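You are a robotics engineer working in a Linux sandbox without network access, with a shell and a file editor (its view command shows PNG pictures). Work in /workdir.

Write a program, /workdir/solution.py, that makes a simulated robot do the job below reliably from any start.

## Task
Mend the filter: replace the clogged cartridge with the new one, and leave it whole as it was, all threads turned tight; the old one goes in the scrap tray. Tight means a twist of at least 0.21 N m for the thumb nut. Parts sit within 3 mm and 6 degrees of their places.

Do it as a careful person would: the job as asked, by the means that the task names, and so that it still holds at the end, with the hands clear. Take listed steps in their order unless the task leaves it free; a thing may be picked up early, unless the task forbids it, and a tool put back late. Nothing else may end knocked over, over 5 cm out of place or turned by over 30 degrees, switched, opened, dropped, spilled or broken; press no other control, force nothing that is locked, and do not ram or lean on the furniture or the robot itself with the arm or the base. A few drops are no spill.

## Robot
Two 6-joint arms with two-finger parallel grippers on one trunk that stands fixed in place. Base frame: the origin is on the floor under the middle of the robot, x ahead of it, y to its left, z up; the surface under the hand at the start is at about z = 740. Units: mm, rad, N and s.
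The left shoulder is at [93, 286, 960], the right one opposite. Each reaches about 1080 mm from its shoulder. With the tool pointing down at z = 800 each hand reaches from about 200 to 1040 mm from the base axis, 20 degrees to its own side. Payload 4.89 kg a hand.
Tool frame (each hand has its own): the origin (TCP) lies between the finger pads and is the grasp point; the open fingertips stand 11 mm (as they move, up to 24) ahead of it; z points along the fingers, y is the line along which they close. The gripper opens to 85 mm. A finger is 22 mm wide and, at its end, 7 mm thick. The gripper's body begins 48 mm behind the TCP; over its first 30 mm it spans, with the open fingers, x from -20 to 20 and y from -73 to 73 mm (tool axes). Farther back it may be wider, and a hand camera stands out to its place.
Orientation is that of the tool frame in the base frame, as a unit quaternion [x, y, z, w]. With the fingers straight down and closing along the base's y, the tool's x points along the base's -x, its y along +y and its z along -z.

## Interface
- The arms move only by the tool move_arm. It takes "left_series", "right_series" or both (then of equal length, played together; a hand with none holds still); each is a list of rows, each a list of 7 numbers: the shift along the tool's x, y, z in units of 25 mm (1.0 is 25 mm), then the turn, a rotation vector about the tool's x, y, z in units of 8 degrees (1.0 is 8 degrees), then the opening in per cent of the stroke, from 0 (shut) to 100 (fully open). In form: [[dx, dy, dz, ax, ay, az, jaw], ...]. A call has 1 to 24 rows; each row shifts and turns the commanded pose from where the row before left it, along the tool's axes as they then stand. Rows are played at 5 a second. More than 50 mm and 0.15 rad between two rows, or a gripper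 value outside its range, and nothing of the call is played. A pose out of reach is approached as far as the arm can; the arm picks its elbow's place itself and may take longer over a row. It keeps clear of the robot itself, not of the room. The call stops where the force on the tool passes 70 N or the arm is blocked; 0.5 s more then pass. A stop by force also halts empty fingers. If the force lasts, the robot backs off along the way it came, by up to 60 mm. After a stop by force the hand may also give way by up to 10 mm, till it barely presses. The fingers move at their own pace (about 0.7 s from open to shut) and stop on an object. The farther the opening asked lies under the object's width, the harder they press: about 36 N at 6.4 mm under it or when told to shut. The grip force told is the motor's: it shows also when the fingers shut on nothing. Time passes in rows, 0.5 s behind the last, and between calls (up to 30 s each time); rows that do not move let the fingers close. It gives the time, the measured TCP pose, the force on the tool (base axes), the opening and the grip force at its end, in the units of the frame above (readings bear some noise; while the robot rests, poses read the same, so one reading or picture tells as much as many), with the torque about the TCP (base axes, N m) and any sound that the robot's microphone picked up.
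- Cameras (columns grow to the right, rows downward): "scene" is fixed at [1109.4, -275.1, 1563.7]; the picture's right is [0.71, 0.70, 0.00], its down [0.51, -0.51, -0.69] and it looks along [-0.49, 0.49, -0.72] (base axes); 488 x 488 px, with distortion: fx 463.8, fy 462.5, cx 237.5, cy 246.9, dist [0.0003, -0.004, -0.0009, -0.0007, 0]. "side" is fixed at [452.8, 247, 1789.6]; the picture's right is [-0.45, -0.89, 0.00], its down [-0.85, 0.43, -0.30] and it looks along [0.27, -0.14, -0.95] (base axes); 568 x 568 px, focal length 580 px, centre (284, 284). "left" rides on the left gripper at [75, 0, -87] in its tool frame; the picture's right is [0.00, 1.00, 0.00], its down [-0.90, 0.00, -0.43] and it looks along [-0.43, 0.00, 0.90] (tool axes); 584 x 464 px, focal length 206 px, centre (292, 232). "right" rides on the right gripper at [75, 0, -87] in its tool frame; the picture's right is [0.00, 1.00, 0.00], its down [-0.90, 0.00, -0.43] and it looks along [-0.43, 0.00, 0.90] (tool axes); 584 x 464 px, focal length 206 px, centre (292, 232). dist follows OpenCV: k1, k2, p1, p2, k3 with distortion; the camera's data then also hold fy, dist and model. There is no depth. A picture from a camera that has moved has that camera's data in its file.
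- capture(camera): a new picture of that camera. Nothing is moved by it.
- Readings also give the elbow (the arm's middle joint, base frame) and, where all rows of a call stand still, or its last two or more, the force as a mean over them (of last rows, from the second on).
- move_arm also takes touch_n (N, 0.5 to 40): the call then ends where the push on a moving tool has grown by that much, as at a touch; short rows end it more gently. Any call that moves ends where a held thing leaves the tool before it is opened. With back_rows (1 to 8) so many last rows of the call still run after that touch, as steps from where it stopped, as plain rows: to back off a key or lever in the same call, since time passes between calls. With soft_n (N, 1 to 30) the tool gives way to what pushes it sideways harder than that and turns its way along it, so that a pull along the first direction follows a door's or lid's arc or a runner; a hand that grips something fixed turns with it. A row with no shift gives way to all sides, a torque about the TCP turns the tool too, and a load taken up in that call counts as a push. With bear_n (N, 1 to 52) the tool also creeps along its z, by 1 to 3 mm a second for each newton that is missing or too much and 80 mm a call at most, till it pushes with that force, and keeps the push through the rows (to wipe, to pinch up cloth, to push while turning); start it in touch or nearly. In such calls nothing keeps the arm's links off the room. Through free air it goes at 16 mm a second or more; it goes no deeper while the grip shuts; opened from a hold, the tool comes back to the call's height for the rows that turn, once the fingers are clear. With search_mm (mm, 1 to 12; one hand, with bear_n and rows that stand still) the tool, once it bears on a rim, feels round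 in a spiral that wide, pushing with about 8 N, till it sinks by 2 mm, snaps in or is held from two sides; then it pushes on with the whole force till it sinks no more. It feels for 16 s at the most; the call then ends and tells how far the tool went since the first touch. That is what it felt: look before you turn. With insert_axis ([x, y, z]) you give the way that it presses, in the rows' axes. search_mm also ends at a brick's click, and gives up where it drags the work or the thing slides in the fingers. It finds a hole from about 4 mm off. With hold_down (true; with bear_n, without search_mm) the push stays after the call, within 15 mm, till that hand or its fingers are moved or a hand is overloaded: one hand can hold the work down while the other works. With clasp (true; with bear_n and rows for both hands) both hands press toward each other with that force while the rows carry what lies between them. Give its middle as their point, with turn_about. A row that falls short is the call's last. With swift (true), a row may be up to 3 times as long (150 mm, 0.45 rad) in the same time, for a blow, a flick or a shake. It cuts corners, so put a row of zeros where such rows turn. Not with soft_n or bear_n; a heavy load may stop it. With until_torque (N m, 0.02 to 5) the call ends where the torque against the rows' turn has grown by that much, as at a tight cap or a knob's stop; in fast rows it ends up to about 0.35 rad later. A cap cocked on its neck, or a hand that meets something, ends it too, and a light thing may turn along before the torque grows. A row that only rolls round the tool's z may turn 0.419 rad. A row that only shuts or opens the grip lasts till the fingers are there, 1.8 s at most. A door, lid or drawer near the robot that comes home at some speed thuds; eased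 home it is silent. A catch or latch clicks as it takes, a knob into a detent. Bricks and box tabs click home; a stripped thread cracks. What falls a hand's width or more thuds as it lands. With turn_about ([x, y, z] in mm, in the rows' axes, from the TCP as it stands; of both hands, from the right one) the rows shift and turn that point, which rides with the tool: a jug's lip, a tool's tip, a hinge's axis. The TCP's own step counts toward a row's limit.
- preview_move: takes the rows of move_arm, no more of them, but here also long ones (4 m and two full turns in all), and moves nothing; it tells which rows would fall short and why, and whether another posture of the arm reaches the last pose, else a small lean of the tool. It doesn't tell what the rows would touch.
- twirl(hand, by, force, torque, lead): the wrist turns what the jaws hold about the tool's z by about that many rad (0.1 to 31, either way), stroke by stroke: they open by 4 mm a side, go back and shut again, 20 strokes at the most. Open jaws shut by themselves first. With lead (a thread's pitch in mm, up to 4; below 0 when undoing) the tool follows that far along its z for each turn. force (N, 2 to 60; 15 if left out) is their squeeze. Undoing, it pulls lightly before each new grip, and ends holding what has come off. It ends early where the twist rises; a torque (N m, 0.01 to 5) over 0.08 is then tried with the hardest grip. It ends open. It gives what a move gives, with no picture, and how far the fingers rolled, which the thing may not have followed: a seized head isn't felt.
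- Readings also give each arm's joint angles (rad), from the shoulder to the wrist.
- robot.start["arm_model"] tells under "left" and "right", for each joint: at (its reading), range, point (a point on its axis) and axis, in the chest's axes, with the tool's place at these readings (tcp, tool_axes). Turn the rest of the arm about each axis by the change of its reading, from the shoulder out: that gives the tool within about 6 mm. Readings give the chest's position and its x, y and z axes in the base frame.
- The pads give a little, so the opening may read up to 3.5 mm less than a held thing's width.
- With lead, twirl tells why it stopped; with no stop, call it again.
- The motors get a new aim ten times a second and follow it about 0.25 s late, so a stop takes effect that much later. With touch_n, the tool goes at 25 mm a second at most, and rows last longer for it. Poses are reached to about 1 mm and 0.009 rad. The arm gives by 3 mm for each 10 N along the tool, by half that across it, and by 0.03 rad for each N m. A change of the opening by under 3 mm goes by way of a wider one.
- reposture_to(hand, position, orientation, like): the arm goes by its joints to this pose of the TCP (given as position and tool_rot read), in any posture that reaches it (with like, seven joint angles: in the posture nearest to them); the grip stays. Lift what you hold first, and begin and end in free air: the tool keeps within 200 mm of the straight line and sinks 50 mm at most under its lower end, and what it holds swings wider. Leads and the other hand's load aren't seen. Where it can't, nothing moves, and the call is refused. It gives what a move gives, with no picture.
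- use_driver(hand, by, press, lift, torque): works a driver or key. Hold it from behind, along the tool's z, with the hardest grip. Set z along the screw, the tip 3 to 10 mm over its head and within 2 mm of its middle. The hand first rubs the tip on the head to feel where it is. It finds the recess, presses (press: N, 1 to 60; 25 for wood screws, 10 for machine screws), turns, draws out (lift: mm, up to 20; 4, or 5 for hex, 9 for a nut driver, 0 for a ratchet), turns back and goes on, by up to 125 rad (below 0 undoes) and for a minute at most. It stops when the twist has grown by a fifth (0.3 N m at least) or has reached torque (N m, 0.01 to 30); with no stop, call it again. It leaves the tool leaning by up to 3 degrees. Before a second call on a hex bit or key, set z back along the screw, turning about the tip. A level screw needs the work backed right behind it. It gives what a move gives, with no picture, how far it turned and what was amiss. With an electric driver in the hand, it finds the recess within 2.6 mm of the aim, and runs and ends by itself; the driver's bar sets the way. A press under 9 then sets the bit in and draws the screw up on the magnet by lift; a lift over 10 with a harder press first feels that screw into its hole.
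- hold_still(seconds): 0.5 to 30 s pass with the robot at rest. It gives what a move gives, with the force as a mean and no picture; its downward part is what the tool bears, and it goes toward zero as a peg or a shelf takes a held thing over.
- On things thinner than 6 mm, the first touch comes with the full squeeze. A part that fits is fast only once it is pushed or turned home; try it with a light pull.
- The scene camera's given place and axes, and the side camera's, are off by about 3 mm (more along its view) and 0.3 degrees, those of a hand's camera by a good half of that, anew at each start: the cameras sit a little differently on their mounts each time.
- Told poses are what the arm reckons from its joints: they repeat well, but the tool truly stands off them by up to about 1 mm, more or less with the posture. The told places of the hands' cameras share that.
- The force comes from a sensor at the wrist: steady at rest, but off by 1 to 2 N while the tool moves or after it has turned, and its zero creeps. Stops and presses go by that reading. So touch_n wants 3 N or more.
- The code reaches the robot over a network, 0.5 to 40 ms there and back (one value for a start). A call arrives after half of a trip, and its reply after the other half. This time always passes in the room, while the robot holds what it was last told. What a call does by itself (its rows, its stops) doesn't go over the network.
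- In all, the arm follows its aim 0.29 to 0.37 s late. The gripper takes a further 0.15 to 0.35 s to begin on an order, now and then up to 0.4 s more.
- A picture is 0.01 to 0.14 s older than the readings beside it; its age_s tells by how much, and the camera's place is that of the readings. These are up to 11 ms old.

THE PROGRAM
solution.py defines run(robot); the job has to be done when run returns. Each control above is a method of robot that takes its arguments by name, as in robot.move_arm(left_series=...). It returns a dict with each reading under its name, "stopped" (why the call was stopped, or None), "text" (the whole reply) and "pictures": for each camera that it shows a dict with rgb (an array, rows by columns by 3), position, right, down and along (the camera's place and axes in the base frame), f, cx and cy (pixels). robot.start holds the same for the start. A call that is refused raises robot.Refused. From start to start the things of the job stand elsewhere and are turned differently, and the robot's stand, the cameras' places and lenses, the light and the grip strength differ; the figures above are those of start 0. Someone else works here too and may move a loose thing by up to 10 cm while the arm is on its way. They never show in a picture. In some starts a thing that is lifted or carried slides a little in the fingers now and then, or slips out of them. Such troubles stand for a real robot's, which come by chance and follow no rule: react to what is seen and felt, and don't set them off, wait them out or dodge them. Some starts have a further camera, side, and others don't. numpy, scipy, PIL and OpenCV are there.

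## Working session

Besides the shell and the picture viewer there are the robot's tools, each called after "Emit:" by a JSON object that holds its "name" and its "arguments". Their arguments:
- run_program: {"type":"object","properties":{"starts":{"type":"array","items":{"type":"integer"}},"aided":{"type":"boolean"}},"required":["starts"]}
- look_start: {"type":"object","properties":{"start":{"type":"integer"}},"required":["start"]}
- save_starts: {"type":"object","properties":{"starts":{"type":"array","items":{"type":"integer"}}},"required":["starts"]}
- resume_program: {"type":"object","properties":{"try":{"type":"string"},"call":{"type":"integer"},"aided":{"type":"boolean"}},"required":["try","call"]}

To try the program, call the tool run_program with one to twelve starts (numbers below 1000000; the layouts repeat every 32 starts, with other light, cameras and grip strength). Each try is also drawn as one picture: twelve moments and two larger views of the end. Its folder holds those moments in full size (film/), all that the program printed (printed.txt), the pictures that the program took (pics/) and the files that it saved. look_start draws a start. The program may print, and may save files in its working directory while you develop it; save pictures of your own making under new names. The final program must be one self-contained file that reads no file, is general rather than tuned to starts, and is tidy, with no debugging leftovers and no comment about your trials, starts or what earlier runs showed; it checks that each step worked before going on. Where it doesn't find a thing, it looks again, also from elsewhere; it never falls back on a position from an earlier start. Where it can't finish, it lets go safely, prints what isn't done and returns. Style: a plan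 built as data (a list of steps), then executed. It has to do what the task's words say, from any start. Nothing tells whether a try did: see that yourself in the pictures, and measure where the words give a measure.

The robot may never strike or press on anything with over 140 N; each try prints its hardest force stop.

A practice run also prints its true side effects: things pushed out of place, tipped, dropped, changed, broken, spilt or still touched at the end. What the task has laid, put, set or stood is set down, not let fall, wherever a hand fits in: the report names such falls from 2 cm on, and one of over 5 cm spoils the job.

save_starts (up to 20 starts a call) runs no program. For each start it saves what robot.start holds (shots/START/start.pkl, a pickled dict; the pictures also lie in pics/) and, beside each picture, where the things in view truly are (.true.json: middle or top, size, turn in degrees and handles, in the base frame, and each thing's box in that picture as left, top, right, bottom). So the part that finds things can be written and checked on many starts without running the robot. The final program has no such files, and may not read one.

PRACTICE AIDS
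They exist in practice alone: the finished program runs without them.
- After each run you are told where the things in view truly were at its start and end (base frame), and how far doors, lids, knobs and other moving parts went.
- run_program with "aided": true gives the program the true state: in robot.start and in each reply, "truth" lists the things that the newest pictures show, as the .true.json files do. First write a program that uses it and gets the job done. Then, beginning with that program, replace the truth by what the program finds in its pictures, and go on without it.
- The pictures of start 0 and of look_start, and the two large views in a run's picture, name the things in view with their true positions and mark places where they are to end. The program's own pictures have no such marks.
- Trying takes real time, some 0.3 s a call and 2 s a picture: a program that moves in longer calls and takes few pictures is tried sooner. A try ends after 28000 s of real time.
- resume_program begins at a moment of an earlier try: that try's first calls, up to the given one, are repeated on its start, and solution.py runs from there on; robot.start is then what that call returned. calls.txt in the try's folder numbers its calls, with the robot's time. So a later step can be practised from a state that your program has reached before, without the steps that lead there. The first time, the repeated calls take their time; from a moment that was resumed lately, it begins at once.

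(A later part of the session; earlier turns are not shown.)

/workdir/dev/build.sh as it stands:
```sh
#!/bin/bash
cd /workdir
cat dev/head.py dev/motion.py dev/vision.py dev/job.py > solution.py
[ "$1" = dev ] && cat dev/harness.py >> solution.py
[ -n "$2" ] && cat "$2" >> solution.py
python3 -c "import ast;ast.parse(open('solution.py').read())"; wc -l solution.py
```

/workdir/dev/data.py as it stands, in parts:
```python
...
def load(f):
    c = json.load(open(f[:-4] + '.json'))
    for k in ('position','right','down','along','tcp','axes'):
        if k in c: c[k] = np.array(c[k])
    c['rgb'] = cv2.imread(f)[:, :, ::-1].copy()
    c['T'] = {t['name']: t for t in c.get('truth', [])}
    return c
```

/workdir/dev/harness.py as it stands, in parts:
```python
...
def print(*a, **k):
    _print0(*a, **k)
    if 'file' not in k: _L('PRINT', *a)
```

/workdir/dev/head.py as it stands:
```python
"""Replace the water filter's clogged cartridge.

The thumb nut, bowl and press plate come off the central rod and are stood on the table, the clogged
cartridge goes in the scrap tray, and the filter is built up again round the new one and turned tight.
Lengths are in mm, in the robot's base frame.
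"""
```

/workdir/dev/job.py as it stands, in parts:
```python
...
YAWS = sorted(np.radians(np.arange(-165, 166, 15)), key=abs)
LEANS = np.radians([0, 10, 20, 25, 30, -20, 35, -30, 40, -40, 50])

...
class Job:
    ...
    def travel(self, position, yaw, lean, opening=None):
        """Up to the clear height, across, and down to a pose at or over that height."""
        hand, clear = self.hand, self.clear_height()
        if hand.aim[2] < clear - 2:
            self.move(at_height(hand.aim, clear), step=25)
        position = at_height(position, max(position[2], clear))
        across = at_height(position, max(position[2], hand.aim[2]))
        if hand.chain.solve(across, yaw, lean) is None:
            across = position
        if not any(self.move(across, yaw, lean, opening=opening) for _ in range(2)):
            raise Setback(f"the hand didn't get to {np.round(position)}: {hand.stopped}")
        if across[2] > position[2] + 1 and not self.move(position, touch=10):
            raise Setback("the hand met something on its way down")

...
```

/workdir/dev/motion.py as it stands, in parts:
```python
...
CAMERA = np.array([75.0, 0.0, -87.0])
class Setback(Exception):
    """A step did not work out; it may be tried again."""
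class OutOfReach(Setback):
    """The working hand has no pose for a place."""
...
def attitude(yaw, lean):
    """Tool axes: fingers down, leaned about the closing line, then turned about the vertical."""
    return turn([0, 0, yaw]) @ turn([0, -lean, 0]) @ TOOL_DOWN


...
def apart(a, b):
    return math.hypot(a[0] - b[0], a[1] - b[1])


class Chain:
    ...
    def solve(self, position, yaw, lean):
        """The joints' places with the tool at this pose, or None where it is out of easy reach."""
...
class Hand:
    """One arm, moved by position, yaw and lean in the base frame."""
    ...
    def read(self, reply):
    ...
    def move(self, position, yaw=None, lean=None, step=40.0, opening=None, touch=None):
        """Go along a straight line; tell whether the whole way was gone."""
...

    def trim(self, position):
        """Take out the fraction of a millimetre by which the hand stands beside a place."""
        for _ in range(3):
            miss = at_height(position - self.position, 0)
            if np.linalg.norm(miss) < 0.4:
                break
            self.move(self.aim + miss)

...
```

```bash
cd /workdir; tail -40 runs/011_start16/log.txt; ls runs/011_start16 | head -100 | tr '\n' ' '; tail -20 runs/011_start16/calls.txt
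```

```text
[ 279.4]  free_spot nut  -> [679.5 261. ]
[ 285.1]  look v014 l [678.6 261.2 926. ] [0. 0.] nut w33.1 slide 0.5 err [-0.4  0.2 -0.5] tilt 1
[ 294.9]   look v015 l [678.2 261.2 765. ] [0. 1.] nut w33.1 slide 0.0 err [-0.8  0.2  0. ] tilt 0
[ 294.9]  sink [679.5 261.  758.1]  -> -0.09993637126979138
[ 298.6]  release table  -> None
[ 298.6] shift nut table  -> None
[ 298.6]  choose_grip bowl [859.5 101.  867.1] table  -> [0. 0.]
[ 311.1]  look v016 l [859.1 101.2 857.2] [0. 0.] bowl w56.9 slide 1.0 err [-0.5  1.2 -1.4] tilt 0
[ 315.5]  look v017 l [859.3 100.6 984.1] [0. 0.] bowl w56.9 slide 0.2 err [-0.3  0.6  0.2] tilt 0
[ 315.5]  free_spot bowl  -> [799.5 251. ]
[ 318.4]  look v018 l [799.6 251.  984.7] [0. 0.] bowl w56.9 slide -0.2 err [-1.   0.   0.4] tilt 0
[ 328.2]   look v019 l [799.5 250.9 823.2] [ 0. -0.] bowl w56.9 slide -0.2 err [-1.1 -0.1 -0.1] tilt 0
[ 328.2]  sink [799.5 251.  833.1]  -> 0.25
[ 331.3]  release table  -> None
[ 331.3] shift bowl table  -> None
[ 331.3]  choose_grip plate [859.5 101.  856.1] table  -> [0. 0.]
[ 338.6]  look v020 l [859.5 101.1 869.4] [0. 0.] plate w36.8 slide 0.5 err [-0.5  1.1 -0.4] tilt 0
[ 341.6]  look v021 l [859.7 100.8 926.1] [0. 0.] plate w36.8 slide 0.2 err [-0.3  0.8 -0.4] tilt 0
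[ 341.6]  free_spot plate  -> [719.5 151. ]
[ 344.1]  look v022 l [719.3 150.8 926.9] [0. 0.] plate w36.8 slide -0.2 err [-0.7  0.8 -0.1] tilt 0
[ 353.7]   look v023 l [719.7 151.1 765.5] [ 0. -0.] plate w36.8 slide -0.2 err [-0.3  0.1  0.5] tilt 0
[ 353.7]  sink [719.5 151.  752.1]  -> 0.35000000000002274
[ 357.5]  release table  -> None
[ 357.5] shift plate table  -> None
[ 362.8]   look v024 l [ 797.8    5.  1052. ] [120.   0.] 
[ 362.8]  locate_tray  -> [889.5 -94. ]
[ 362.8]  choose_grip old [859.5 101.  844.1] tray  -> [ 0. 25.]
[ 383.6]  look v025 l [859.4 100.2 840.6] [ 0. 25.] old w40.0 slide -0.2 err [-0.5  0.2  0.3] tilt 0
[ 388.0]  look v026 l [858.8 100.3 967.1] [ 0. 25.] old w40.0 slide 0.5 err [-0.1  0.3 -0.9] tilt 0
[ 390.7]  look v027 l [889.1 -93.7 968. ] [ 0. 25.] old w40.0 slide 0.2 err [0.2 0.3 0.2] tilt 0
[ 400.3]   look v028 l [889.  -94.3 810.6] [ 0. 25.] old w40.0 slide 0.0 err [0.1 0.7 0.1] tilt 0
[ 400.3]  sink [889.5 -94.  814.1]  -> -0.0044197949156341565
[ 403.6]  release tray  -> None
[ 403.6] shift old tray  -> None
[ 406.2] PRINT put the new cartridge on the filter: the hand didn't get to [902. 116. 933.]: None
[ 409.6] PRINT put the new cartridge on the filter: the hand didn't get to [902. 116. 933.]: None
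[ 413.2] PRINT put the new cartridge on the filter: the hand didn't get to [902. 116. 933.]: None
[ 417.8] PRINT put the new cartridge on the filter: the hand didn't get to [902. 116. 933.]: None
[ 421.7] PRINT put the new cartridge on the filter: the hand didn't get to [902. 116. 933.]: None
[ 429.3] PRINT Not done: put the new cartridge on the filter; put the press plate on the filter; put the filter bowl on the filter; put the thumb nut on the filter; turn the thumb nut tight
calls.txt film film.png log.txt pics printed.txt solution.py v001.json v001.png v002.json v002.png v003.json v003.png v004.json v004.png v005.json v005.png v006.json v006.png v007.json v007.png v008.json v008.png v009.json v009.png v010.json v010.png v011.json v011.png v012.json v012.png v013.json v013.png v014.json v014.png v015.json v015.png v016.json v016.png v017.json v017.png v018.json v018.png v019.json v019.png v020.json v020.png v021.json v021.png v022.json v022.png v023.json v023.png v024.json v024.png v025.json v025.png v026.json v026.png v027.json v027.png v028.json v028.png 135 407.8 s move_arm
136 408.8 s move_arm
137 409.6 s move_arm
138 410.4 s move_arm
139 411.4 s move_arm
140 412.4 s move_arm
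141 413.2 s move_arm
142 414.1 s move_arm
143 415.7 s move_arm
144 416.9 s move_arm
145 417.8 s move_arm
146 418.8 s move_arm
147 419.6 s move_arm
148 420.8 s move_arm
149 421.7 s move_arm
150 422.7 s move_arm
151 423.5 s move_arm
152 424.3 s move_arm
153 425.8 s move_arm
154 429.3 s move_arm
```

```bash
cd /workdir; sed -n 125,140p runs/011_start16/calls.txt; cat dev/lib0.py; python3 -c "
import pickle;s=pickle.load(open('shots/16/start.pkl','rb'));print(s['arm_model']['left']);print(s['chest position'],s['chest axes'])"
```

```text
125 390.8 s capture
126 397.6 s move_arm
127 399.2 s move_arm
128 400.3 s hold_still
129 400.3 s capture
130 401.8 s move_arm
131 403.6 s move_arm
132 405.4 s move_arm
133 406.2 s move_arm
134 407.0 s move_arm
135 407.8 s move_arm
136 408.8 s move_arm
137 409.6 s move_arm
138 410.4 s move_arm
139 411.4 s move_arm
140 412.4 s move_arm
import numpy as np, os, sys, pickle
from scipy.spatial.transform import Rotation as Rot
np.set_printoptions(precision=2, suppress=True, linewidth=160)
DOWN = np.diag([-1.0, 1.0, -1.0])
def orient(yaw=0.0, lean=0.0):
    return Rot.from_euler('z', yaw).as_matrix() @ Rot.from_euler('y', -lean).as_matrix() @ DOWN
class Arm:
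    def __init__(s, robot, side):
        s.r, s.side = robot, side
        s.take(robot.start); s.jaw = 100.0 if s.width > 84 else 0.0
    def take(s, rep):
        s.rep = rep
        s.p = np.array(rep[s.side + '_position'], float)
        s.R = Rot.from_quat(rep[s.side + '_tool_rot']).as_matrix()
        s.width = rep[s.side + '_width']; s.F = np.array(rep[s.side + '_ft_force']); s.T = np.array(rep[s.side + '_wrist_torque'])
        return rep
    def rows(s, p, R, step=40, jaw=None):
        if jaw is not None: s.jaw = jaw
        R = s.R if R is None else R
        d = np.asarray(p, float) - s.p
        rv = Rot.from_matrix(s.R.T @ R).as_rotvec()
        n = int(max(1, np.ceil(np.linalg.norm(d) / step), np.ceil(np.linalg.norm(rv) / 0.14)))
        out = []; Rc = s.R
        for i in range(n):
            out.append([*(Rc.T @ d / n / 25), *(np.degrees(rv / n) / 8), s.jaw])
            Rc = Rc @ Rot.from_rotvec(rv / n).as_matrix()
        return [[float(v) for v in r] for r in out]
    def call(s, rows, **kw):
        rep = s.take(s.r.move_arm(**{s.side + '_series': rows}, **kw))
        return rep
    def go(s, p, R=None, step=40, jaw=None, tag='', **kw):
        rows = s.rows(p, R, step, jaw)
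        for i in range(0, len(rows), 24):
            rep = s.call(rows[i:i+24], **kw)
            if rep['stopped']: break
        s.show(f'go {tag} {np.asarray(p)}')
        return rep
    def grip(s, jaw, n=1):
        s.jaw = jaw
        rep = s.call([[0,0,0,0,0,0,jaw]] * n); s.show(f'grip {jaw}'); return rep
    def show(s, tag):
        r = s.rep
        print(f"[{r['time']:.1f}] {tag} -> p={s.p} rv={np.degrees(Rot.from_matrix(s.R@DOWN.T).as_rotvec())} F={s.F} T={s.T*1000} w={s.width} g={r[s.side+'_grip_force']} stop={str(r['stopped'])[:70]}")
def truth(rep):
    t = rep.get('truth')
    if isinstance(t, dict): t = t.get('things', t)
    return {x['name']: x for x in t}
def tail(rep):
    print('   ', [l for l in rep['text'].split('\n') if not l.startswith(('left_','right_','chest','time','left joints','right joints'))])
def tr(rep):
    print('    truth', {k[:9]:(v.get('centre'),v.get('tilt'),v['yaw']) for k,v in truth(rep).items() if k not in('scrap','leaflet','scrap tray')})
{'at': [-0.02635, -0.02374, 0.0, 1.56957, 1.54444, 1.56923, -0.02635], 'range': [[-2.96706, 2.96706], [-1.65806, 1.95477], [0.0, 0.0], [0.03491, 2.86234], [-1.15192, 4.76475], [-2.96706, 2.96706], [-3.05433, 3.05433]], 'point': [[60.0, 420.0, 0.0], [63.6, 282.0, 0.0], [63.6, 282.0, 0.0], [50.1, 412.7, 424.9], [441.8, 423.1, 434.7], [445.2, 296.1, 434.7], [545.0, 298.6, 334.6]], 'axis': [[0.0, 0.0, -1.0], [-0.0264, 0.9997, 0.0], [0.0, 0.0, 0.0], [-0.0264, 0.9997, 0.0], [0.0264, -0.9997, 0.0], [0.9997, 0.0264, -0.0013], [0.0012, 0.0017, 1.0]], 'slides': [False, False, False, False, False, False, False], 'tcp': [544.8, 298.3, 192.5], 'tool_axes': [[-1.0, 0.0, 0.0012], [0.0, 1.0, -0.0017], [-0.0012, -0.0017, -1.0]]}
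[0.1, 0.1, 960.1] [[1.0, 0.0, 0.0], [0.0, 1.0, 0.0], [0.0, 0.0, 1.0]]
```

```bash
cd /workdir; cat > /tmp/t.py <<'EOF'

def run(robot):
    np.set_printoptions(precision=2, suppress=True, linewidth=200)
    h = Hand(robot, 'left')
    print(h.position, np.degrees([h.yaw, h.lean]), robot.start['left_joint angles'], robot.start['text'][:600])
    print(robot.start.keys())
    if 'arm_model' in robot.start: print(robot.start['arm_model']['left']['at'])
    tgt = np.array([902., 116, 933])
    for yaw in YAWS:
        pos = np.array([969, 37, 1020.]) - attitude(yaw, 0) @ CAMERA
        if h.chain.solve(pos, yaw, 0.) is not None: break
    print(pos, np.degrees(yaw))
    play0 = h.play
    def play(rows, **o):
        jaw=100
        print(robot.preview_move(left_series=[[float(v) for v in r]+[jaw] for r in rows])['text'][:700])
        play0(rows, **o)
    h.play = play
    for k in range(2):
        ok = h.move(pos, yaw, 0.)
        print(ok, h.position, np.degrees([h.yaw, h.lean]), h.stopped)
    r = robot.hold_still(seconds=1); print(r['text'])
EOF
cat dev/head.py dev/motion.py dev/vision.py dev/job.py /tmp/t.py > solution.py
```

```text
(no output)
```

Emit:
{"name": "resume_program", "arguments": {"try": "011_start16", "call": 131}}

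```text
start 16: the program ran to its end; ended at 407 s after 5 calls; force stops 0; side effects: none; picture: runs/012_start16/film.png
truly, at the start (base frame, mm): new cartridge middle [969.0, 37.0, 775.0], turned -98.0 degrees; press plate middle [860.0, 100.0, 850.0], turned -90.0 degrees; filter bowl middle [860.0, 100.0, 820.0], turned -90.0 degrees; thumb nut middle [860.0, 100.0, 876.0], turned -90.0 degrees; clogged cartridge middle [860.0, 100.0, 809.0], turned -90.0 degrees; scrap top [887.0, -94.0, 744.0], turned -52.0 degrees
truly, at the end (base frame, mm): new cartridge middle [969.0, 37.0, 775.0], turned -98.0 degrees; press plate middle [720.0, 151.0, 746.0], turned -90.0 degrees; filter bowl middle [801.0, 251.0, 787.0], turned -90.0 degrees; thumb nut middle [679.0, 261.0, 749.0], turned -87.0 degrees; clogged cartridge middle [889.0, -95.0, 779.0], turned -90.0 degrees; scrap top [887.0, -94.0, 744.0], turned -52.0 degrees; scrap tray middle [887.0, -94.0, 755.0], turned -52.0 degrees; leaflet middle [1119.0, 65.0, 873.0], turned -90.0 degrees
, 0.0, 0.408, 1.997, 1.754, 0.429] time: 403.6
left_position: [889.0, -93.8, 925.1]
left_tool_rot: [-0.003, 0.976, -0.004, 0.215]
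left_ft_force: [-0.3, 0.5, 0.3]
left_wrist_torque: [-0.06, -0.03, -0.04]
left_width: 59.2
left_grip_force: 0.0
left_joint angles: [0.463, 1.192, 0.0, 0.408, 1.997, 1.754, 0.429]
left_elbow: [410.1, 237.9, 1117.1]
right_position: [450.1, -482.8, 1140.0]
right_tool_rot: [0.0, 1.0, 0.0, 0.0]
right_ft_force: [0.1, 0.5, 0.2]
right_wrist_torque: [-0.07, 0.02, -0.01]
right_width: 85.2
right_grip_force: 0.1
right_joint angles: [-0.506, -0.286, 0.0, 1.82, 1.534, 1.571, -0.506]
right_elbow: [-42.2, -355.9, 136
dict_keys(['stopped', 'text', 'time', 'left_position', 'left_tool_rot', 'left_ft_force', 'left_wrist_torque', 'left_width', 'left_grip_force', 'left_joint angles', 'left_elbow', 'right_position', 'right_tool_rot', 'right_ft_force', 'right_wrist_torque', 'right_width', 'right_grip_force', 'right_joint angles', 'right_elbow', "left joints allow a turn about the tool's z of", 'chest position', 'chest axes', 'pictures', 'arm_model'])
[-0.02635, -0.02374, 0.0, 1.56957, 1.54444, 1.56923, -0.02635]
[896.56  56.41 933.  ] 165.0
left hand would fall short: row 3, 4, 5, 6, 7, 8, 9, 10, 11, 12, 13, 14, 15, 16, 17, 18, 19, 20, 22, 24 (row 3: joint 3 at its end (1 is at the shoulder); short by 3.0 mm and 0.07 rad; no clear posture reaches the last pose from here)
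False [889.2 -76.5 925.4] [17.46 22.63] None
left hand would fall short: row 1, 2, 3, 4, 5, 6, 7, 8, 9, 10, 11, 12, 13, 14, 15, 16, 17, 18, 19, 20, 21 (row 1: joint 3 at its end (1 is at the shoulder); short by 4.0 mm and 0.087 rad; no clear posture reaches the last pose from here)
False [887.9 -74.5 925. ] [18.86 22.53] None
time: 407.4
left_position: [888.0, -74.5, 925.1]
left_tool_rot: [-0.161, 0.968, 0.031, 0.193]
left_ft_force: [-0.1, 0.1, 0.2]
left_mean force: [-0.38, 0.2, 0.35]
left_wrist_torque: [-0.03, -0.02, -0.03]
left_width: 59.2
left_grip_force: 0.0
left_joint angles: [0.468, 1.356, 0.0, 0.033, 1.674, 1.848, 0.757]
left_elbow: [427.0, 225.8, 1050.0]
right_position: [450.0, -482.8, 1140.0]
right_tool_rot: [0.0, 1.0, 0.0, 0.0]
right_ft_force: [0.1, -0.2, 0.2]
right_mean force: [-0.1, 0.03, 0.13]
right_wrist_torque: [0.04, 0.03, -0.01]
right_width: 85.2
right_grip_force: 0.1
right_joint angles: [-0.506, -0.286, 0.0, 1.82, 1.534, 1.571, -0.506]
right_elbow: [-42.2, -355.9, 1367.8]
chest position: [0.1, 0.1, 960.1]
chest axes: [[1.0, 0.0, 0.0], [0.0, 1.0, 0.0], [0.0, 0.0, 1.0]]
```

```bash
cd /workdir; python3 - <<'EOF'
import json,glob,numpy as np
for s in range(22):
    T={}
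    for f in glob.glob(f'shots/{s}/**/*.true.json',recursive=True):
        d=json.load(open(f)); d=d.get('things',d) if isinstance(d,dict) else d
        for x in d: T[x['name']]=x
    g=lambda k: np.array(T[k].get('centre',T[k].get('top'))[:2]) if k in T else None
    rod=g('thumb nut')
    if rod is None: rod=g('filter bowl')
    r=lambda k: None if g(k) is None or rod is None else (g(k)-rod).round()
    print(s,'rod',rod,'new',r('new cartridge'),'tray',r('scrap tray'),'leaf',r('leaflet'),T.get('leaflet',{}).get('size'),T.get('leaflet',{}).get('yaw'), [k for k in T if k not in('thumb nut','new cartridge','scrap tray','leaflet','scrap','filter bowl','press plate','clogged cartridge')])
EOF
```

```text
0 rod [810. 200.] new [ -80. -168.] tray [-189. -177.] leaf None None None []
1 rod [760. 100.] new [  16. -147.] tray [-103. -368.] leaf None None None []
2 rod [810. 250.] new [  23. -209.] tray None leaf None None None []
3 rod [760. 250.] new [-116.   71.] tray [ -23. -269.] leaf None None None []
4 rod [810. 150.] new [-87. -97.] tray None leaf None None None []
5 rod [860. 200.] new [-92.  77.] tray None leaf None None None []
6 rod [810. 200.] new [ 91. -79.] tray [ -67. -230.] leaf None None None []
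7 rod [760. 100.] new [  43. -137.] tray None leaf None None None []
8 rod [760. 150.] new [-106. -120.] tray None leaf None None None []
9 rod [910. 200.] new [-102.   23.] tray [-136. -278.] leaf None None None []
10 rod [810. 150.] new [ -32. -155.] tray [-162. -128.] leaf None None None []
11 rod [760. 150.] new [ 123. -113.] tray [-154. -157.] leaf None None None []
12 rod [810. 250.] new [-115.  -62.] tray [-131. -309.] leaf None None None []
13 rod [760. 150.] new [110.  40.] tray [ -75. -221.] leaf None None None []
14 rod [810. 100.] new [ 95. -50.] tray [-164.  -66.] leaf None None None []
15 rod [860. 150.] new [  61. -204.] tray [ -73. -247.] leaf None None None []
16 rod [860. 100.] new [109. -63.] tray None leaf None None None []
17 rod [760. 200.] new [  97. -106.] tray [-143. -141.] leaf None None None []
18 rod [760. 250.] new [-115. -157.] tray None leaf None None None []
19 rod [810. 200.] new [  -2. -191.] tray None leaf None None None []
20 rod [610. 100.] new [80. 14.] tray [-133. -274.] leaf None None None []
21 rod [810. 150.] new [  36. -159.] tray None leaf None None None []
```

View /workdir/runs/011_start20/film.png

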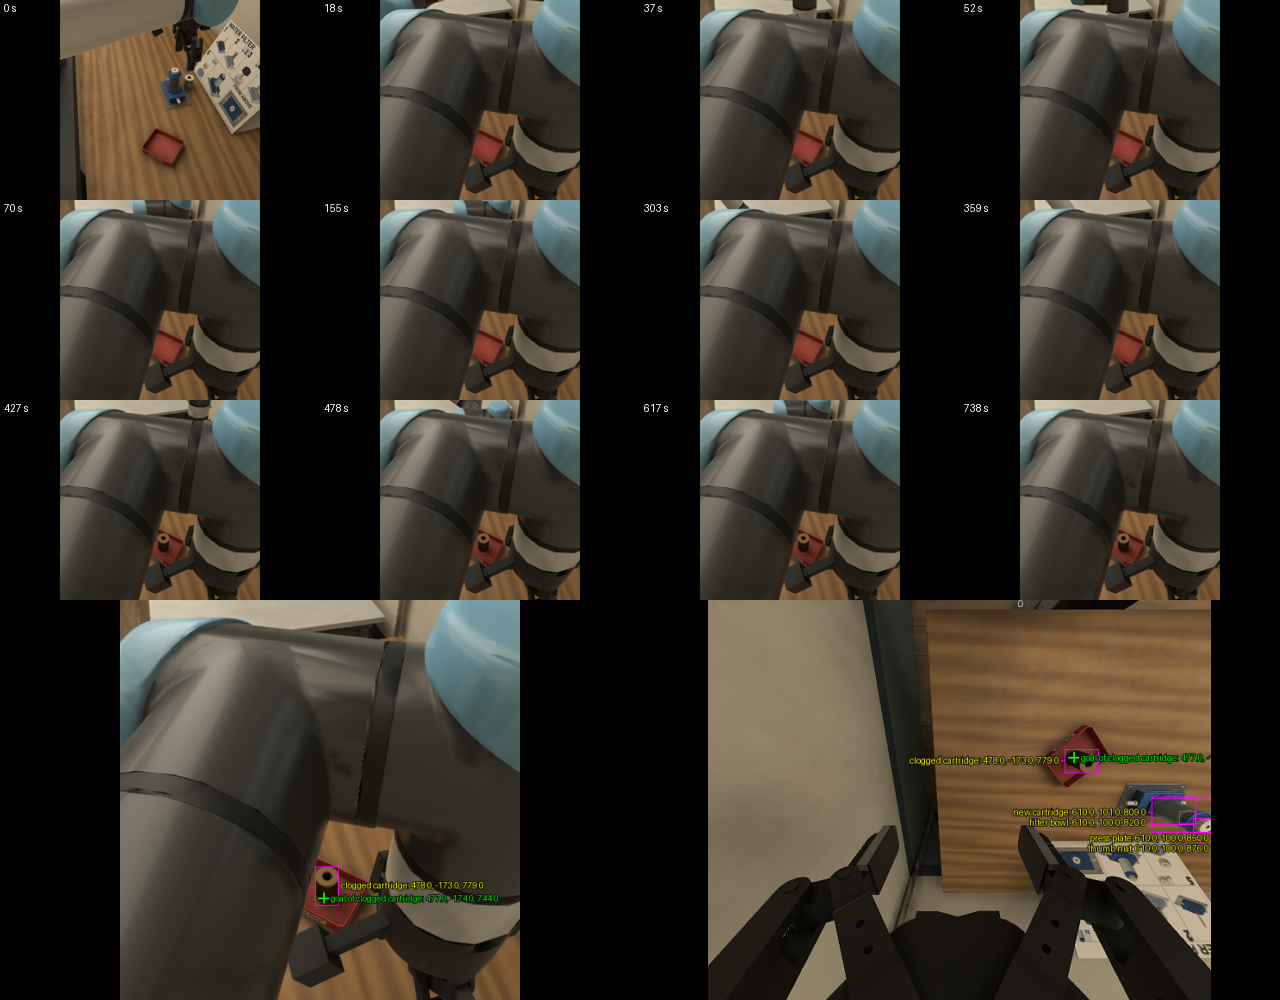

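```bash
cd /workdir; python3 - <<'EOF'
import re
m=open('dev/motion.py').read()
m=m.replace('''    def trim(self, position):''','''    def reaches(self, start, end):
        """Whether the arm has a posture all along the straight way between two poses (x, y, z, yaw, lean)."""
        way = end - start
        count = max(1, math.ceil(np.linalg.norm(way[:3]) / 80), math.ceil(np.linalg.norm(way[3:]) / 0.2))
        poses = (start + way * (k + 1) / count for k in range(count))
        return all(self.chain.solve(pose[:3], *pose[3:]) is not None for pose in poses)

    def route(self, position, yaw, lean):
        """Stops on the way to a pose: where the tool can't turn at full stretch, it turns nearer to the robot."""
        start, end = np.r_[self.aim, self.yaw, self.lean], np.r_[position, yaw, lean]
        if self.reaches(start, end):
            return [end]
        base = self.chain.base
        for reach in range(900, 500, -60):
            near = [pose + np.r_[base[:2] - pose[:2], 0, 0, 0] * max(0.0, 1 - reach / apart(pose, base))
                    for pose in (start, end)]
            if self.reaches(*near) and self.reaches(near[1], end):
                return near + [end]
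        raise OutOfReach(f"the hand has no way to {np.round(position)}")

    def trim(self, position):''')
open('dev/motion.py','w').write(m)
j=open('dev/job.py').read()
old=j[j.index("        if not any(self.move(across, yaw, lean, opening=opening) for _ in range(2)):"):j.index("        if across[2] > position[2] + 1")]
j=j.replace(old,'''        for stop in hand.route(across, yaw, lean):
            if not self.move(stop[:3], *stop[3:], opening=opening):
                raise Setback(f"the hand didn't get to {np.round(stop[:3])}: {hand.stopped}")
''')
j=j.replace("LEANS = np.radians([0, 10, 20, 25, 30, -20, 35, -30, 40, -40, 50])","LEANS = np.radians([0, 10, 20, 25, 30, 35, 40, 50])")
open('dev/job.py','w').write(j)
EOF
dev/build.sh dev
```

```text
1109 solution.py
```

Emit:
{"name": "run_program", "arguments": {"starts": [16,4,9,15,21,13,14,6,5,7,8,11], "aided": true}}

```text
start 16: the program ran to its end; ended at 752 s after 262 calls; force stops 0; side effects: none; picture: runs/013_start16/film.png
truly, at the start (base frame, mm): new cartridge middle [969.0, 37.0, 775.0], turned -98.0 degrees; press plate middle [860.0, 100.0, 850.0], turned -90.0 degrees; filter bowl middle [860.0, 100.0, 820.0], turned -90.0 degrees; thumb nut middle [860.0, 100.0, 876.0], turned -90.0 degrees; clogged cartridge middle [860.0, 100.0, 809.0], turned -90.0 degrees; scrap top [887.0, -94.0, 744.0], turned -52.0 degrees
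truly, at the end (base frame, mm): new cartridge middle [859.0, 101.0, 809.0], turned -98.0 degrees; press plate middle [859.0, 100.0, 850.0], turned -90.0 degrees; filter bowl middle [860.0, 100.0, 820.0], turned -90.0 degrees; thumb nut middle [860.0, 100.0, 876.0], turned -115.0 degrees; clogged cartridge middle [890.0, -94.0, 779.0], turned -90.0 degrees; scrap top [887.0, -94.0, 744.0], turned -52.0 degrees
The filter is mended.

start 4: the program ran to its end; ended at 753 s after 254 calls; force stops 0; side effects: none; picture: runs/013_start4/film.png
truly, at the start (base frame, mm): new cartridge middle [723.0, 53.0, 775.0], turned -152.0 degrees; press plate middle [810.0, 150.0, 850.0], turned -90.0 degrees; filter bowl middle [810.0, 150.0, 820.0], turned -90.0 degrees; thumb nut middle [810.0, 150.0, 876.0], turned -90.0 degrees; clogged cartridge middle [810.0, 150.0, 809.0], turned -90.0 degrees; scrap top [906.0, -97.0, 744.0], turned -146.0 degrees
truly, at the end (base frame, mm): new cartridge middle [810.0, 150.0, 809.0], turned -152.0 degrees; press plate middle [809.0, 150.0, 850.0], turned -90.0 degrees; filter bowl middle [810.0, 150.0, 820.0], turned -90.0 degrees; thumb nut middle [810.0, 150.0, 876.0], turned -118.0 degrees; clogged cartridge middle [910.0, -98.0, 779.0], turned -120.0 degrees; scrap top [906.0, -97.0, 744.0], turned -146.0 degrees
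The filter is mended.

start 9: the program ran to its end; ended at 781 s after 290 calls; force stops 0; side effects: none; picture: runs/013_start9/film.png
truly, at the start (base frame, mm): new cartridge middle [808.0, 223.0, 775.0], turned 59.0 degrees; filter bowl middle [910.0, 200.0, 820.0], turned -90.0 degrees; thumb nut middle [910.0, 200.0, 876.0], turned -90.0 degrees; clogged cartridge middle [910.0, 200.0, 809.0], turned -90.0 degrees; scrap top [774.0, -78.0, 744.0], turned -52.0 degrees; scrap tray middle [774.0, -78.0, 755.0], turned -52.0 degrees
truly, at the end (base frame, mm): new cartridge middle [909.0, 200.0, 809.0], turned 60.0 degrees; press plate middle [909.0, 200.0, 850.0], turned -90.0 degrees; filter bowl middle [910.0, 200.0, 820.0], turned -90.0 degrees; thumb nut middle [910.0, 200.0, 876.0], turned -117.0 degrees; clogged cartridge middle [775.0, -79.0, 779.0], turned -90.0 degrees; scrap top [774.0, -78.0, 744.0], turned -52.0 degrees
put the new cartridge on the filter: the new cartridge has slid too far in the fingers
The filter is mended.

start 15: the program ran to its end; ended at 774 s after 265 calls; force stops 0; side effects: none; picture: runs/013_start15/film.png
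truly, at the start (base frame, mm): new cartridge middle [921.0, -54.0, 775.0], turned -22.0 degrees; press plate middle [860.0, 150.0, 850.0], turned -90.0 degrees; filter bowl middle [860.0, 150.0, 820.0], turned -90.0 degrees; thumb nut middle [860.0, 150.0, 876.0], turned -90.0 degrees; clogged cartridge middle [860.0, 150.0, 809.0], turned -90.0 degrees; scrap top [787.0, -97.0, 744.0], turned -77.0 degrees; scrap tray middle [787.0, -97.0, 755.0], turned -77.0 degrees
truly, at the end (base frame, mm): new cartridge middle [859.0, 150.0, 809.0], turned -7.0 degrees; press plate middle [859.0, 150.0, 850.0], turned -90.0 degrees; filter bowl middle [860.0, 150.0, 820.0], turned -90.0 degrees; thumb nut middle [860.0, 150.0, 876.0], turned -116.0 degrees; clogged cartridge middle [789.0, -99.0, 779.0], turned -90.0 degrees; scrap top [787.0, -97.0, 744.0], turned -77.0 degrees
put the thumb nut on the filter: the thumb nut wasn't between the fingers as expected
The filter is mended.

start 21: the program ran to its end; ended at 760 s after 261 calls; force stops 0; side effects: none; picture: runs/013_start21/film.png
truly, at the start (base frame, mm): new cartridge middle [846.0, -9.0, 775.0], turned 125.0 degrees; press plate middle [810.0, 150.0, 850.0], turned -90.0 degrees; filter bowl middle [810.0, 150.0, 820.0], turned -90.0 degrees; thumb nut middle [810.0, 150.0, 876.0], turned -90.0 degrees; clogged cartridge middle [810.0, 150.0, 809.0], turned -90.0 degrees; scrap top [844.0, -162.0, 744.0], turned -95.0 degrees
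truly, at the end (base frame, mm): new cartridge middle [810.0, 151.0, 809.0], turned 125.0 degrees; press plate middle [809.0, 151.0, 850.0], turned -90.0 degrees; filter bowl middle [810.0, 151.0, 820.0], turned -90.0 degrees; thumb nut middle [810.0, 150.0, 876.0], turned -115.0 degrees; clogged cartridge middle [845.0, -162.0, 779.0], turned -105.0 degrees; scrap top [844.0, -162.0, 744.0], turned -95.0 degrees
The filter is mended.

start 13: the program ran to its end; ended at 776 s after 260 calls; force stops 0; side effects: none; picture: runs/013_start13/film.png
truly, at the start (base frame, mm): new cartridge middle [870.0, 190.0, 775.0], turned 60.0 degrees; press plate middle [760.0, 150.0, 850.0], turned -90.0 degrees; filter bowl middle [760.0, 150.0, 820.0], turned -90.0 degrees; thumb nut middle [760.0, 150.0, 876.0], turned -90.0 degrees; clogged cartridge middle [760.0, 150.0, 809.0], turned -90.0 degrees; scrap top [685.0, -71.0, 744.0], turned 90.0 degrees; scrap tray middle [685.0, -71.0, 755.0], turned 90.0 degrees
truly, at the end (base frame, mm): new cartridge middle [760.0, 151.0, 809.0], turned 60.0 degrees; press plate middle [761.0, 150.0, 850.0], turned -90.0 degrees; filter bowl middle [761.0, 150.0, 820.0], turned -90.0 degrees; thumb nut middle [760.0, 150.0, 876.0], turned -116.0 degrees; clogged cartridge middle [685.0, -71.0, 779.0], turned -90.0 degrees; scrap top [685.0, -71.0, 744.0], turned 90.0 degrees
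search; The filter is mended.

start 14: the program ran to its end; ended at 747 s after 257 calls; force stops 0; side effects: none; picture: runs/013_start14/film.png
truly, at the start (base frame, mm): new cartridge middle [905.0, 50.0, 775.0], turned 11.0 degrees; filter bowl middle [810.0, 100.0, 820.0], turned -90.0 degrees; thumb nut middle [810.0, 100.0, 876.0], turned -90.0 degrees; clogged cartridge middle [810.0, 100.0, 809.0], turned -90.0 degrees; scrap top [646.0, 34.0, 744.0], turned 15.0 degrees; scrap tray middle [646.0, 34.0, 755.0], turned 15.0 degrees
truly, at the end (base frame, mm): new cartridge middle [809.0, 100.0, 809.0], turned 11.0 degrees; press plate middle [810.0, 100.0, 850.0], turned -90.0 degrees; filter bowl middle [810.0, 101.0, 820.0], turned -90.0 degrees; thumb nut middle [810.0, 100.0, 876.0], turned -117.0 degrees; clogged cartridge middle [648.0, 34.0, 779.0], turned -90.0 degrees; scrap top [646.0, 34.0, 744.0], turned 15.0 degrees
The filter is mended.

start 6: the program ran to its end; ended at 538 s after 212 calls; force stops 0; side effects: none; picture: runs/013_start6/film.png
truly, at the start (base frame, mm): new cartridge middle [901.0, 121.0, 775.0], turned 173.0 degrees; press plate middle [810.0, 200.0, 850.0], turned -90.0 degrees; filter bowl middle [810.0, 200.0, 820.0], turned -90.0 degrees; thumb nut middle [810.0, 200.0, 876.0], turned -90.0 degrees; clogged cartridge middle [810.0, 200.0, 809.0], turned -90.0 degrees; scrap top [743.0, -30.0, 744.0], turned -61.0 degrees; scrap tray middle [743.0, -30.0, 755.0], turned -61.0 degrees
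truly, at the end (base frame, mm): new cartridge middle [809.0, 200.0, 809.0], turned 174.0 degrees; press plate middle [749.0, 412.0, 746.0], turned -91.0 degrees; filter bowl middle [740.0, 350.0, 787.0], turned -90.0 degrees; thumb nut middle [611.0, 320.0, 749.0], turned -90.0 degrees; clogged cartridge middle [743.0, -31.0, 779.0], turned -90.0 degrees; scrap top [743.0, -30.0, 744.0], turned -61.0 degrees
put the press plate on the filter: the press plate isn't where it was
put the press plate on the filter: the press plate isn't where it was
put the press plate on the filter: the press plate isn't where it was
put the press plate on the filter: the press plate isn't where it was
put the press plate on the filter: the press plate isn't where it was
Not done: put the press plate on the filter; put the filter bowl on the filter; put the thumb nut on the filter; turn the thumb nut tight

start 5: the program ran to its end; ended at 751 s after 257 calls; force stops 0; side effects: none; picture: runs/013_start5/film.png
truly, at the start (base frame, mm): new cartridge middle [768.0, 277.0, 775.0], turned 3.0 degrees; press plate middle [860.0, 200.0, 850.0], turned -90.0 degrees; filter bowl middle [860.0, 200.0, 820.0], turned -90.0 degrees; thumb nut middle [860.0, 200.0, 876.0], turned -90.0 degrees; clogged cartridge middle [860.0, 200.0, 809.0], turned -90.0 degrees; scrap top [797.0, -69.0, 744.0], turned -99.0 degrees
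truly, at the end (base frame, mm): new cartridge middle [859.0, 200.0, 809.0], turned 3.0 degrees; press plate middle [859.0, 200.0, 850.0], turned -90.0 degrees; filter bowl middle [860.0, 200.0, 820.0], turned -90.0 degrees; thumb nut middle [860.0, 200.0, 876.0], turned -117.0 degrees; clogged cartridge middle [798.0, -70.0, 779.0], turned -90.0 degrees; scrap top [797.0, -69.0, 744.0], turned -99.0 degrees
search; The filter is mended.

start 7: the program ran to its end; ended at 748 s after 258 calls; force stops 0; side effects: none; picture: runs/013_start7/film.png
truly, at the start (base frame, mm): new cartridge middle [803.0, -37.0, 775.0], turned 123.0 degrees; filter bowl middle [760.0, 100.0, 820.0], turned -90.0 degrees; thumb nut middle [760.0, 100.0, 876.0], turned -90.0 degrees; clogged cartridge middle [760.0, 100.0, 809.0], turned -90.0 degrees; scrap top [754.0, -166.0, 744.0], turned -131.0 degrees
truly, at the end (base frame, mm): new cartridge middle [759.0, 100.0, 809.0], turned 122.0 degrees; press plate middle [760.0, 100.0, 850.0], turned -90.0 degrees; filter bowl middle [760.0, 100.0, 820.0], turned -90.0 degrees; thumb nut middle [760.0, 100.0, 876.0], turned -117.0 degrees; clogged cartridge middle [754.0, -167.0, 779.0], turned -90.0 degrees; scrap top [754.0, -166.0, 744.0], turned -131.0 degrees
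The filter is mended.

start 8: the program ran to its end; ended at 780 s after 277 calls; force stops 0; side effects: none; picture: runs/013_start8/film.png
truly, at the start (base frame, mm): new cartridge middle [654.0, 30.0, 775.0], turned 69.0 degrees; filter bowl middle [760.0, 150.0, 820.0], turned -90.0 degrees; thumb nut middle [760.0, 150.0, 876.0], turned -90.0 degrees; clogged cartridge middle [760.0, 150.0, 809.0], turned -90.0 degrees; scrap top [729.0, -169.0, 744.0], turned -57.0 degrees
truly, at the end (base frame, mm): new cartridge middle [760.0, 150.0, 809.0], turned 69.0 degrees; press plate middle [761.0, 150.0, 850.0], turned -90.0 degrees; filter bowl middle [760.0, 150.0, 820.0], turned -90.0 degrees; thumb nut middle [760.0, 150.0, 876.0], turned -120.0 degrees; clogged cartridge middle [732.0, -172.0, 779.0], turned -90.0 degrees; scrap top [729.0, -169.0, 744.0], turned -57.0 degrees
put the filter bowl on the filter: the filter bowl isn't where it was
The filter is mended.

start 11: the program ran to its end; ended at 715 s after 258 calls; force stops 0; side effects: none; picture: runs/013_start11/film.png
truly, at the start (base frame, mm): new cartridge middle [883.0, 37.0, 775.0], turned -70.0 degrees; press plate middle [760.0, 150.0, 850.0], turned -90.0 degrees; filter bowl middle [760.0, 150.0, 820.0], turned -90.0 degrees; thumb nut middle [760.0, 150.0, 876.0], turned -90.0 degrees; clogged cartridge middle [760.0, 150.0, 809.0], turned -90.0 degrees; scrap top [606.0, -7.0, 744.0], turned -87.0 degrees; scrap tray middle [606.0, -7.0, 755.0], turned -87.0 degrees
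truly, at the end (base frame, mm): new cartridge middle [760.0, 150.0, 809.0], turned -69.0 degrees; press plate middle [759.0, 150.0, 850.0], turned -90.0 degrees; filter bowl middle [760.0, 150.0, 820.0], turned -90.0 degrees; thumb nut middle [760.0, 150.0, 876.0], turned -115.0 degrees; clogged cartridge middle [608.0, -7.0, 779.0], turned -90.0 degrees; scrap top [606.0, -7.0, 744.0], turned -87.0 degrees
The filter is mended.
```

```bash
cd /workdir; grep -n "TRUE\|PRINT\|stopped:" runs/013_start*/log.txt | grep -v "come off its\|torque asked\|mended" | cut -c1-230 | head -60; echo; grep -n "" runs/013_start6/log.txt | sed -n '/shift new rod/,$p' | head -24 | cut -c1-200
```

```text
runs/013_start11/log.txt:19:[ 277.0]   TRUE moved thumb nut [760. 150. 881.] [760. 150. 889.] tilt 1
runs/013_start13/log.txt:19:[ 288.0]   TRUE moved thumb nut [760. 150. 881.] [760. 150. 889.] tilt 1
runs/013_start13/log.txt:83:[ 507.9]   stopped: stopped in row 2 (left hand): it sank and bears again, or is held from two sides; the commanded pose is now the measured one [760.4 149.9 869.2]
runs/013_start13/log.txt:84:[ 507.9]  PRINT search
runs/013_start14/log.txt:19:[ 282.4]   TRUE moved thumb nut [810. 100. 881.] [810. 100. 889.] tilt 2
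runs/013_start15/log.txt:19:[ 284.6]   TRUE moved thumb nut [860. 150. 881.] [860. 150. 889.] tilt 2
runs/013_start15/log.txt:101:[ 548.8]  TRUE moved thumb nut [680. 310. 749.] [616. 376. 749.] tilt 0
runs/013_start15/log.txt:102:[ 552.0] PRINT put the thumb nut on the filter: the thumb nut wasn't between the fingers as expected
runs/013_start16/log.txt:19:[ 279.0]   TRUE moved thumb nut [860. 100. 881.] [860. 100. 889.] tilt 2
runs/013_start21/log.txt:19:[ 287.0]   TRUE moved thumb nut [810. 150. 881.] [810. 150. 888.] tilt 0
runs/013_start4/log.txt:19:[ 286.2]   TRUE moved thumb nut [810. 150. 881.] [810. 150. 889.] tilt 2
runs/013_start5/log.txt:19:[ 280.9]   TRUE moved thumb nut [860. 200. 881.] [860. 200. 889.] tilt 0
runs/013_start5/log.txt:107:[ 559.5]   stopped: stopped in row 2 (left hand): it sank and bears again, or is held from two sides; the commanded pose is now the measured one [859.4 199.9 899.1]
runs/013_start5/log.txt:108:[ 559.5]  PRINT search
runs/013_start6/log.txt:19:[ 283.3]   TRUE moved thumb nut [810. 200. 881.] [810. 200. 889.] tilt 1
runs/013_start6/log.txt:77:[ 458.4]  TRUE moved press plate [660. 440. 746.] [749. 412. 746.] tilt 0
runs/013_start6/log.txt:79:[ 459.4] PRINT put the press plate on the filter: the press plate isn't where it was
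runs/013_start6/log.txt:88:[ 477.8] PRINT put the press plate on the filter: the press plate isn't where it was
runs/013_start6/log.txt:95:[ 495.2] PRINT put the press plate on the filter: the press plate isn't where it was
runs/013_start6/log.txt:102:[ 512.8] PRINT put the press plate on the filter: the press plate isn't where it was
runs/013_start6/log.txt:109:[ 530.2] PRINT put the press plate on the filter: the press plate isn't where it was
runs/013_start6/log.txt:110:[ 538.1] PRINT Not done: put the press plate on the filter; put the filter bowl on the filter; put the thumb nut on the filter; turn the thumb nut tight
runs/013_start7/log.txt:19:[ 285.0]   TRUE moved thumb nut [760. 100. 881.] [760. 100. 889.] tilt 1
runs/013_start8/log.txt:19:[ 285.3]   TRUE moved thumb nut [760. 150. 881.] [760. 150. 889.] tilt 0
runs/013_start8/log.txt:93:[ 503.4]  TRUE moved filter bowl [690. 300. 787.] [621. 328. 787.] tilt 0
runs/013_start8/log.txt:95:[ 504.4] PRINT put the filter bowl on the filter: the filter bowl isn't where it was
runs/013_start9/log.txt:19:[ 276.1]   TRUE moved thumb nut [910. 200. 881.] [910. 200. 889.] tilt 2
runs/013_start9/log.txt:69:[ 423.6] PRINT put the new cartridge on the filter: the new cartridge has slid too far in the fingers

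71:[ 446.3] shift new rod  -> None
72:[ 449.4]  look v035 l [734.9 440.6 932.9] [0. 0.] 
73:[ 449.4]  spot plate [660.4 440.4 752.7]  -> [660.6 439.6 752.3] err [ 0.6 -0.4  0.3] tilt 0
74:[ 449.4]  spot nut [610.3 319.4 758.3]  -> [610.3 318.4 758.3] err [-0.7 -1.6  0.3] tilt 0
75:[ 449.4]  spot bowl [739.7 349.7 833. ]  -> [739.8 349.2 833.3] err [-0.2 -0.8 -0.2] tilt 0
76:[ 449.4]  choose_grip plate [660.6 439.6 752.3] rod  -> [0. 0.]
77:[ 458.4]  TRUE moved press plate [660. 440. 746.] [749. 412. 746.] tilt 0
78:[ 459.4]  look v036 l [660.5 440.  790.6] [0. 0.] 
79:[ 459.4] PRINT put the press plate on the filter: the press plate isn't where it was
80:[ 464.6]  look v037 l [736.  439.1 933.6] [0. 0.] 
81:[ 464.6]  spot plate [660.6 439.6 752.3]  -> [749.3 411.8 752.3] err [ 0.3 -0.2  0.3] tilt 0
82:[ 467.0]  look v038 l [824.3 411.9 933.6] [0. 0.] 
83:[ 467.0]  spot plate [749.3 411.8 752.3]  -> [749.7 411.7 752.3] err [ 0.7 -0.3  0.3] tilt 0
84:[ 467.0]  spot nut [610.3 318.4 758.3]  -> None
85:[ 467.0]  spot bowl [739.8 349.2 833.3]  -> [739.5 349.8 833.3] err [-0.5 -0.2 -0.2] tilt 0
86:[ 467.0]  choose_grip plate [749.7 411.7 752.3] rod  -> [60.  0.]
87:[ 477.8]  look v039 l [749.8 411.7 790.1] [60.  0.] 
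88:[ 477.8] PRINT put the press plate on the filter: the press plate isn't where it was
89:[ 484.4]  look v040 l [824.9 411.6 933.4] [0. 0.] 
90:[ 484.4]  spot plate [749.7 411.7 752.3]  -> [749.8 411.6 752.3] err [ 0.8 -0.4  0.3] tilt 0
91:[ 484.4]  spot nut [610.3 318.4 758.3]  -> None
92:[ 484.4]  spot bowl [739.5 349.8 833.3]  -> [739.5 349.7 833.3] err [-0.5 -0.3 -0.2] tilt 0
93:[ 484.4]  choose_grip plate [749.8 411.6 752.3] rod  -> [60.  0.]
94:[ 495.2]  look v041 l [750.3 411.2 790.9] [60.  0.] 
```

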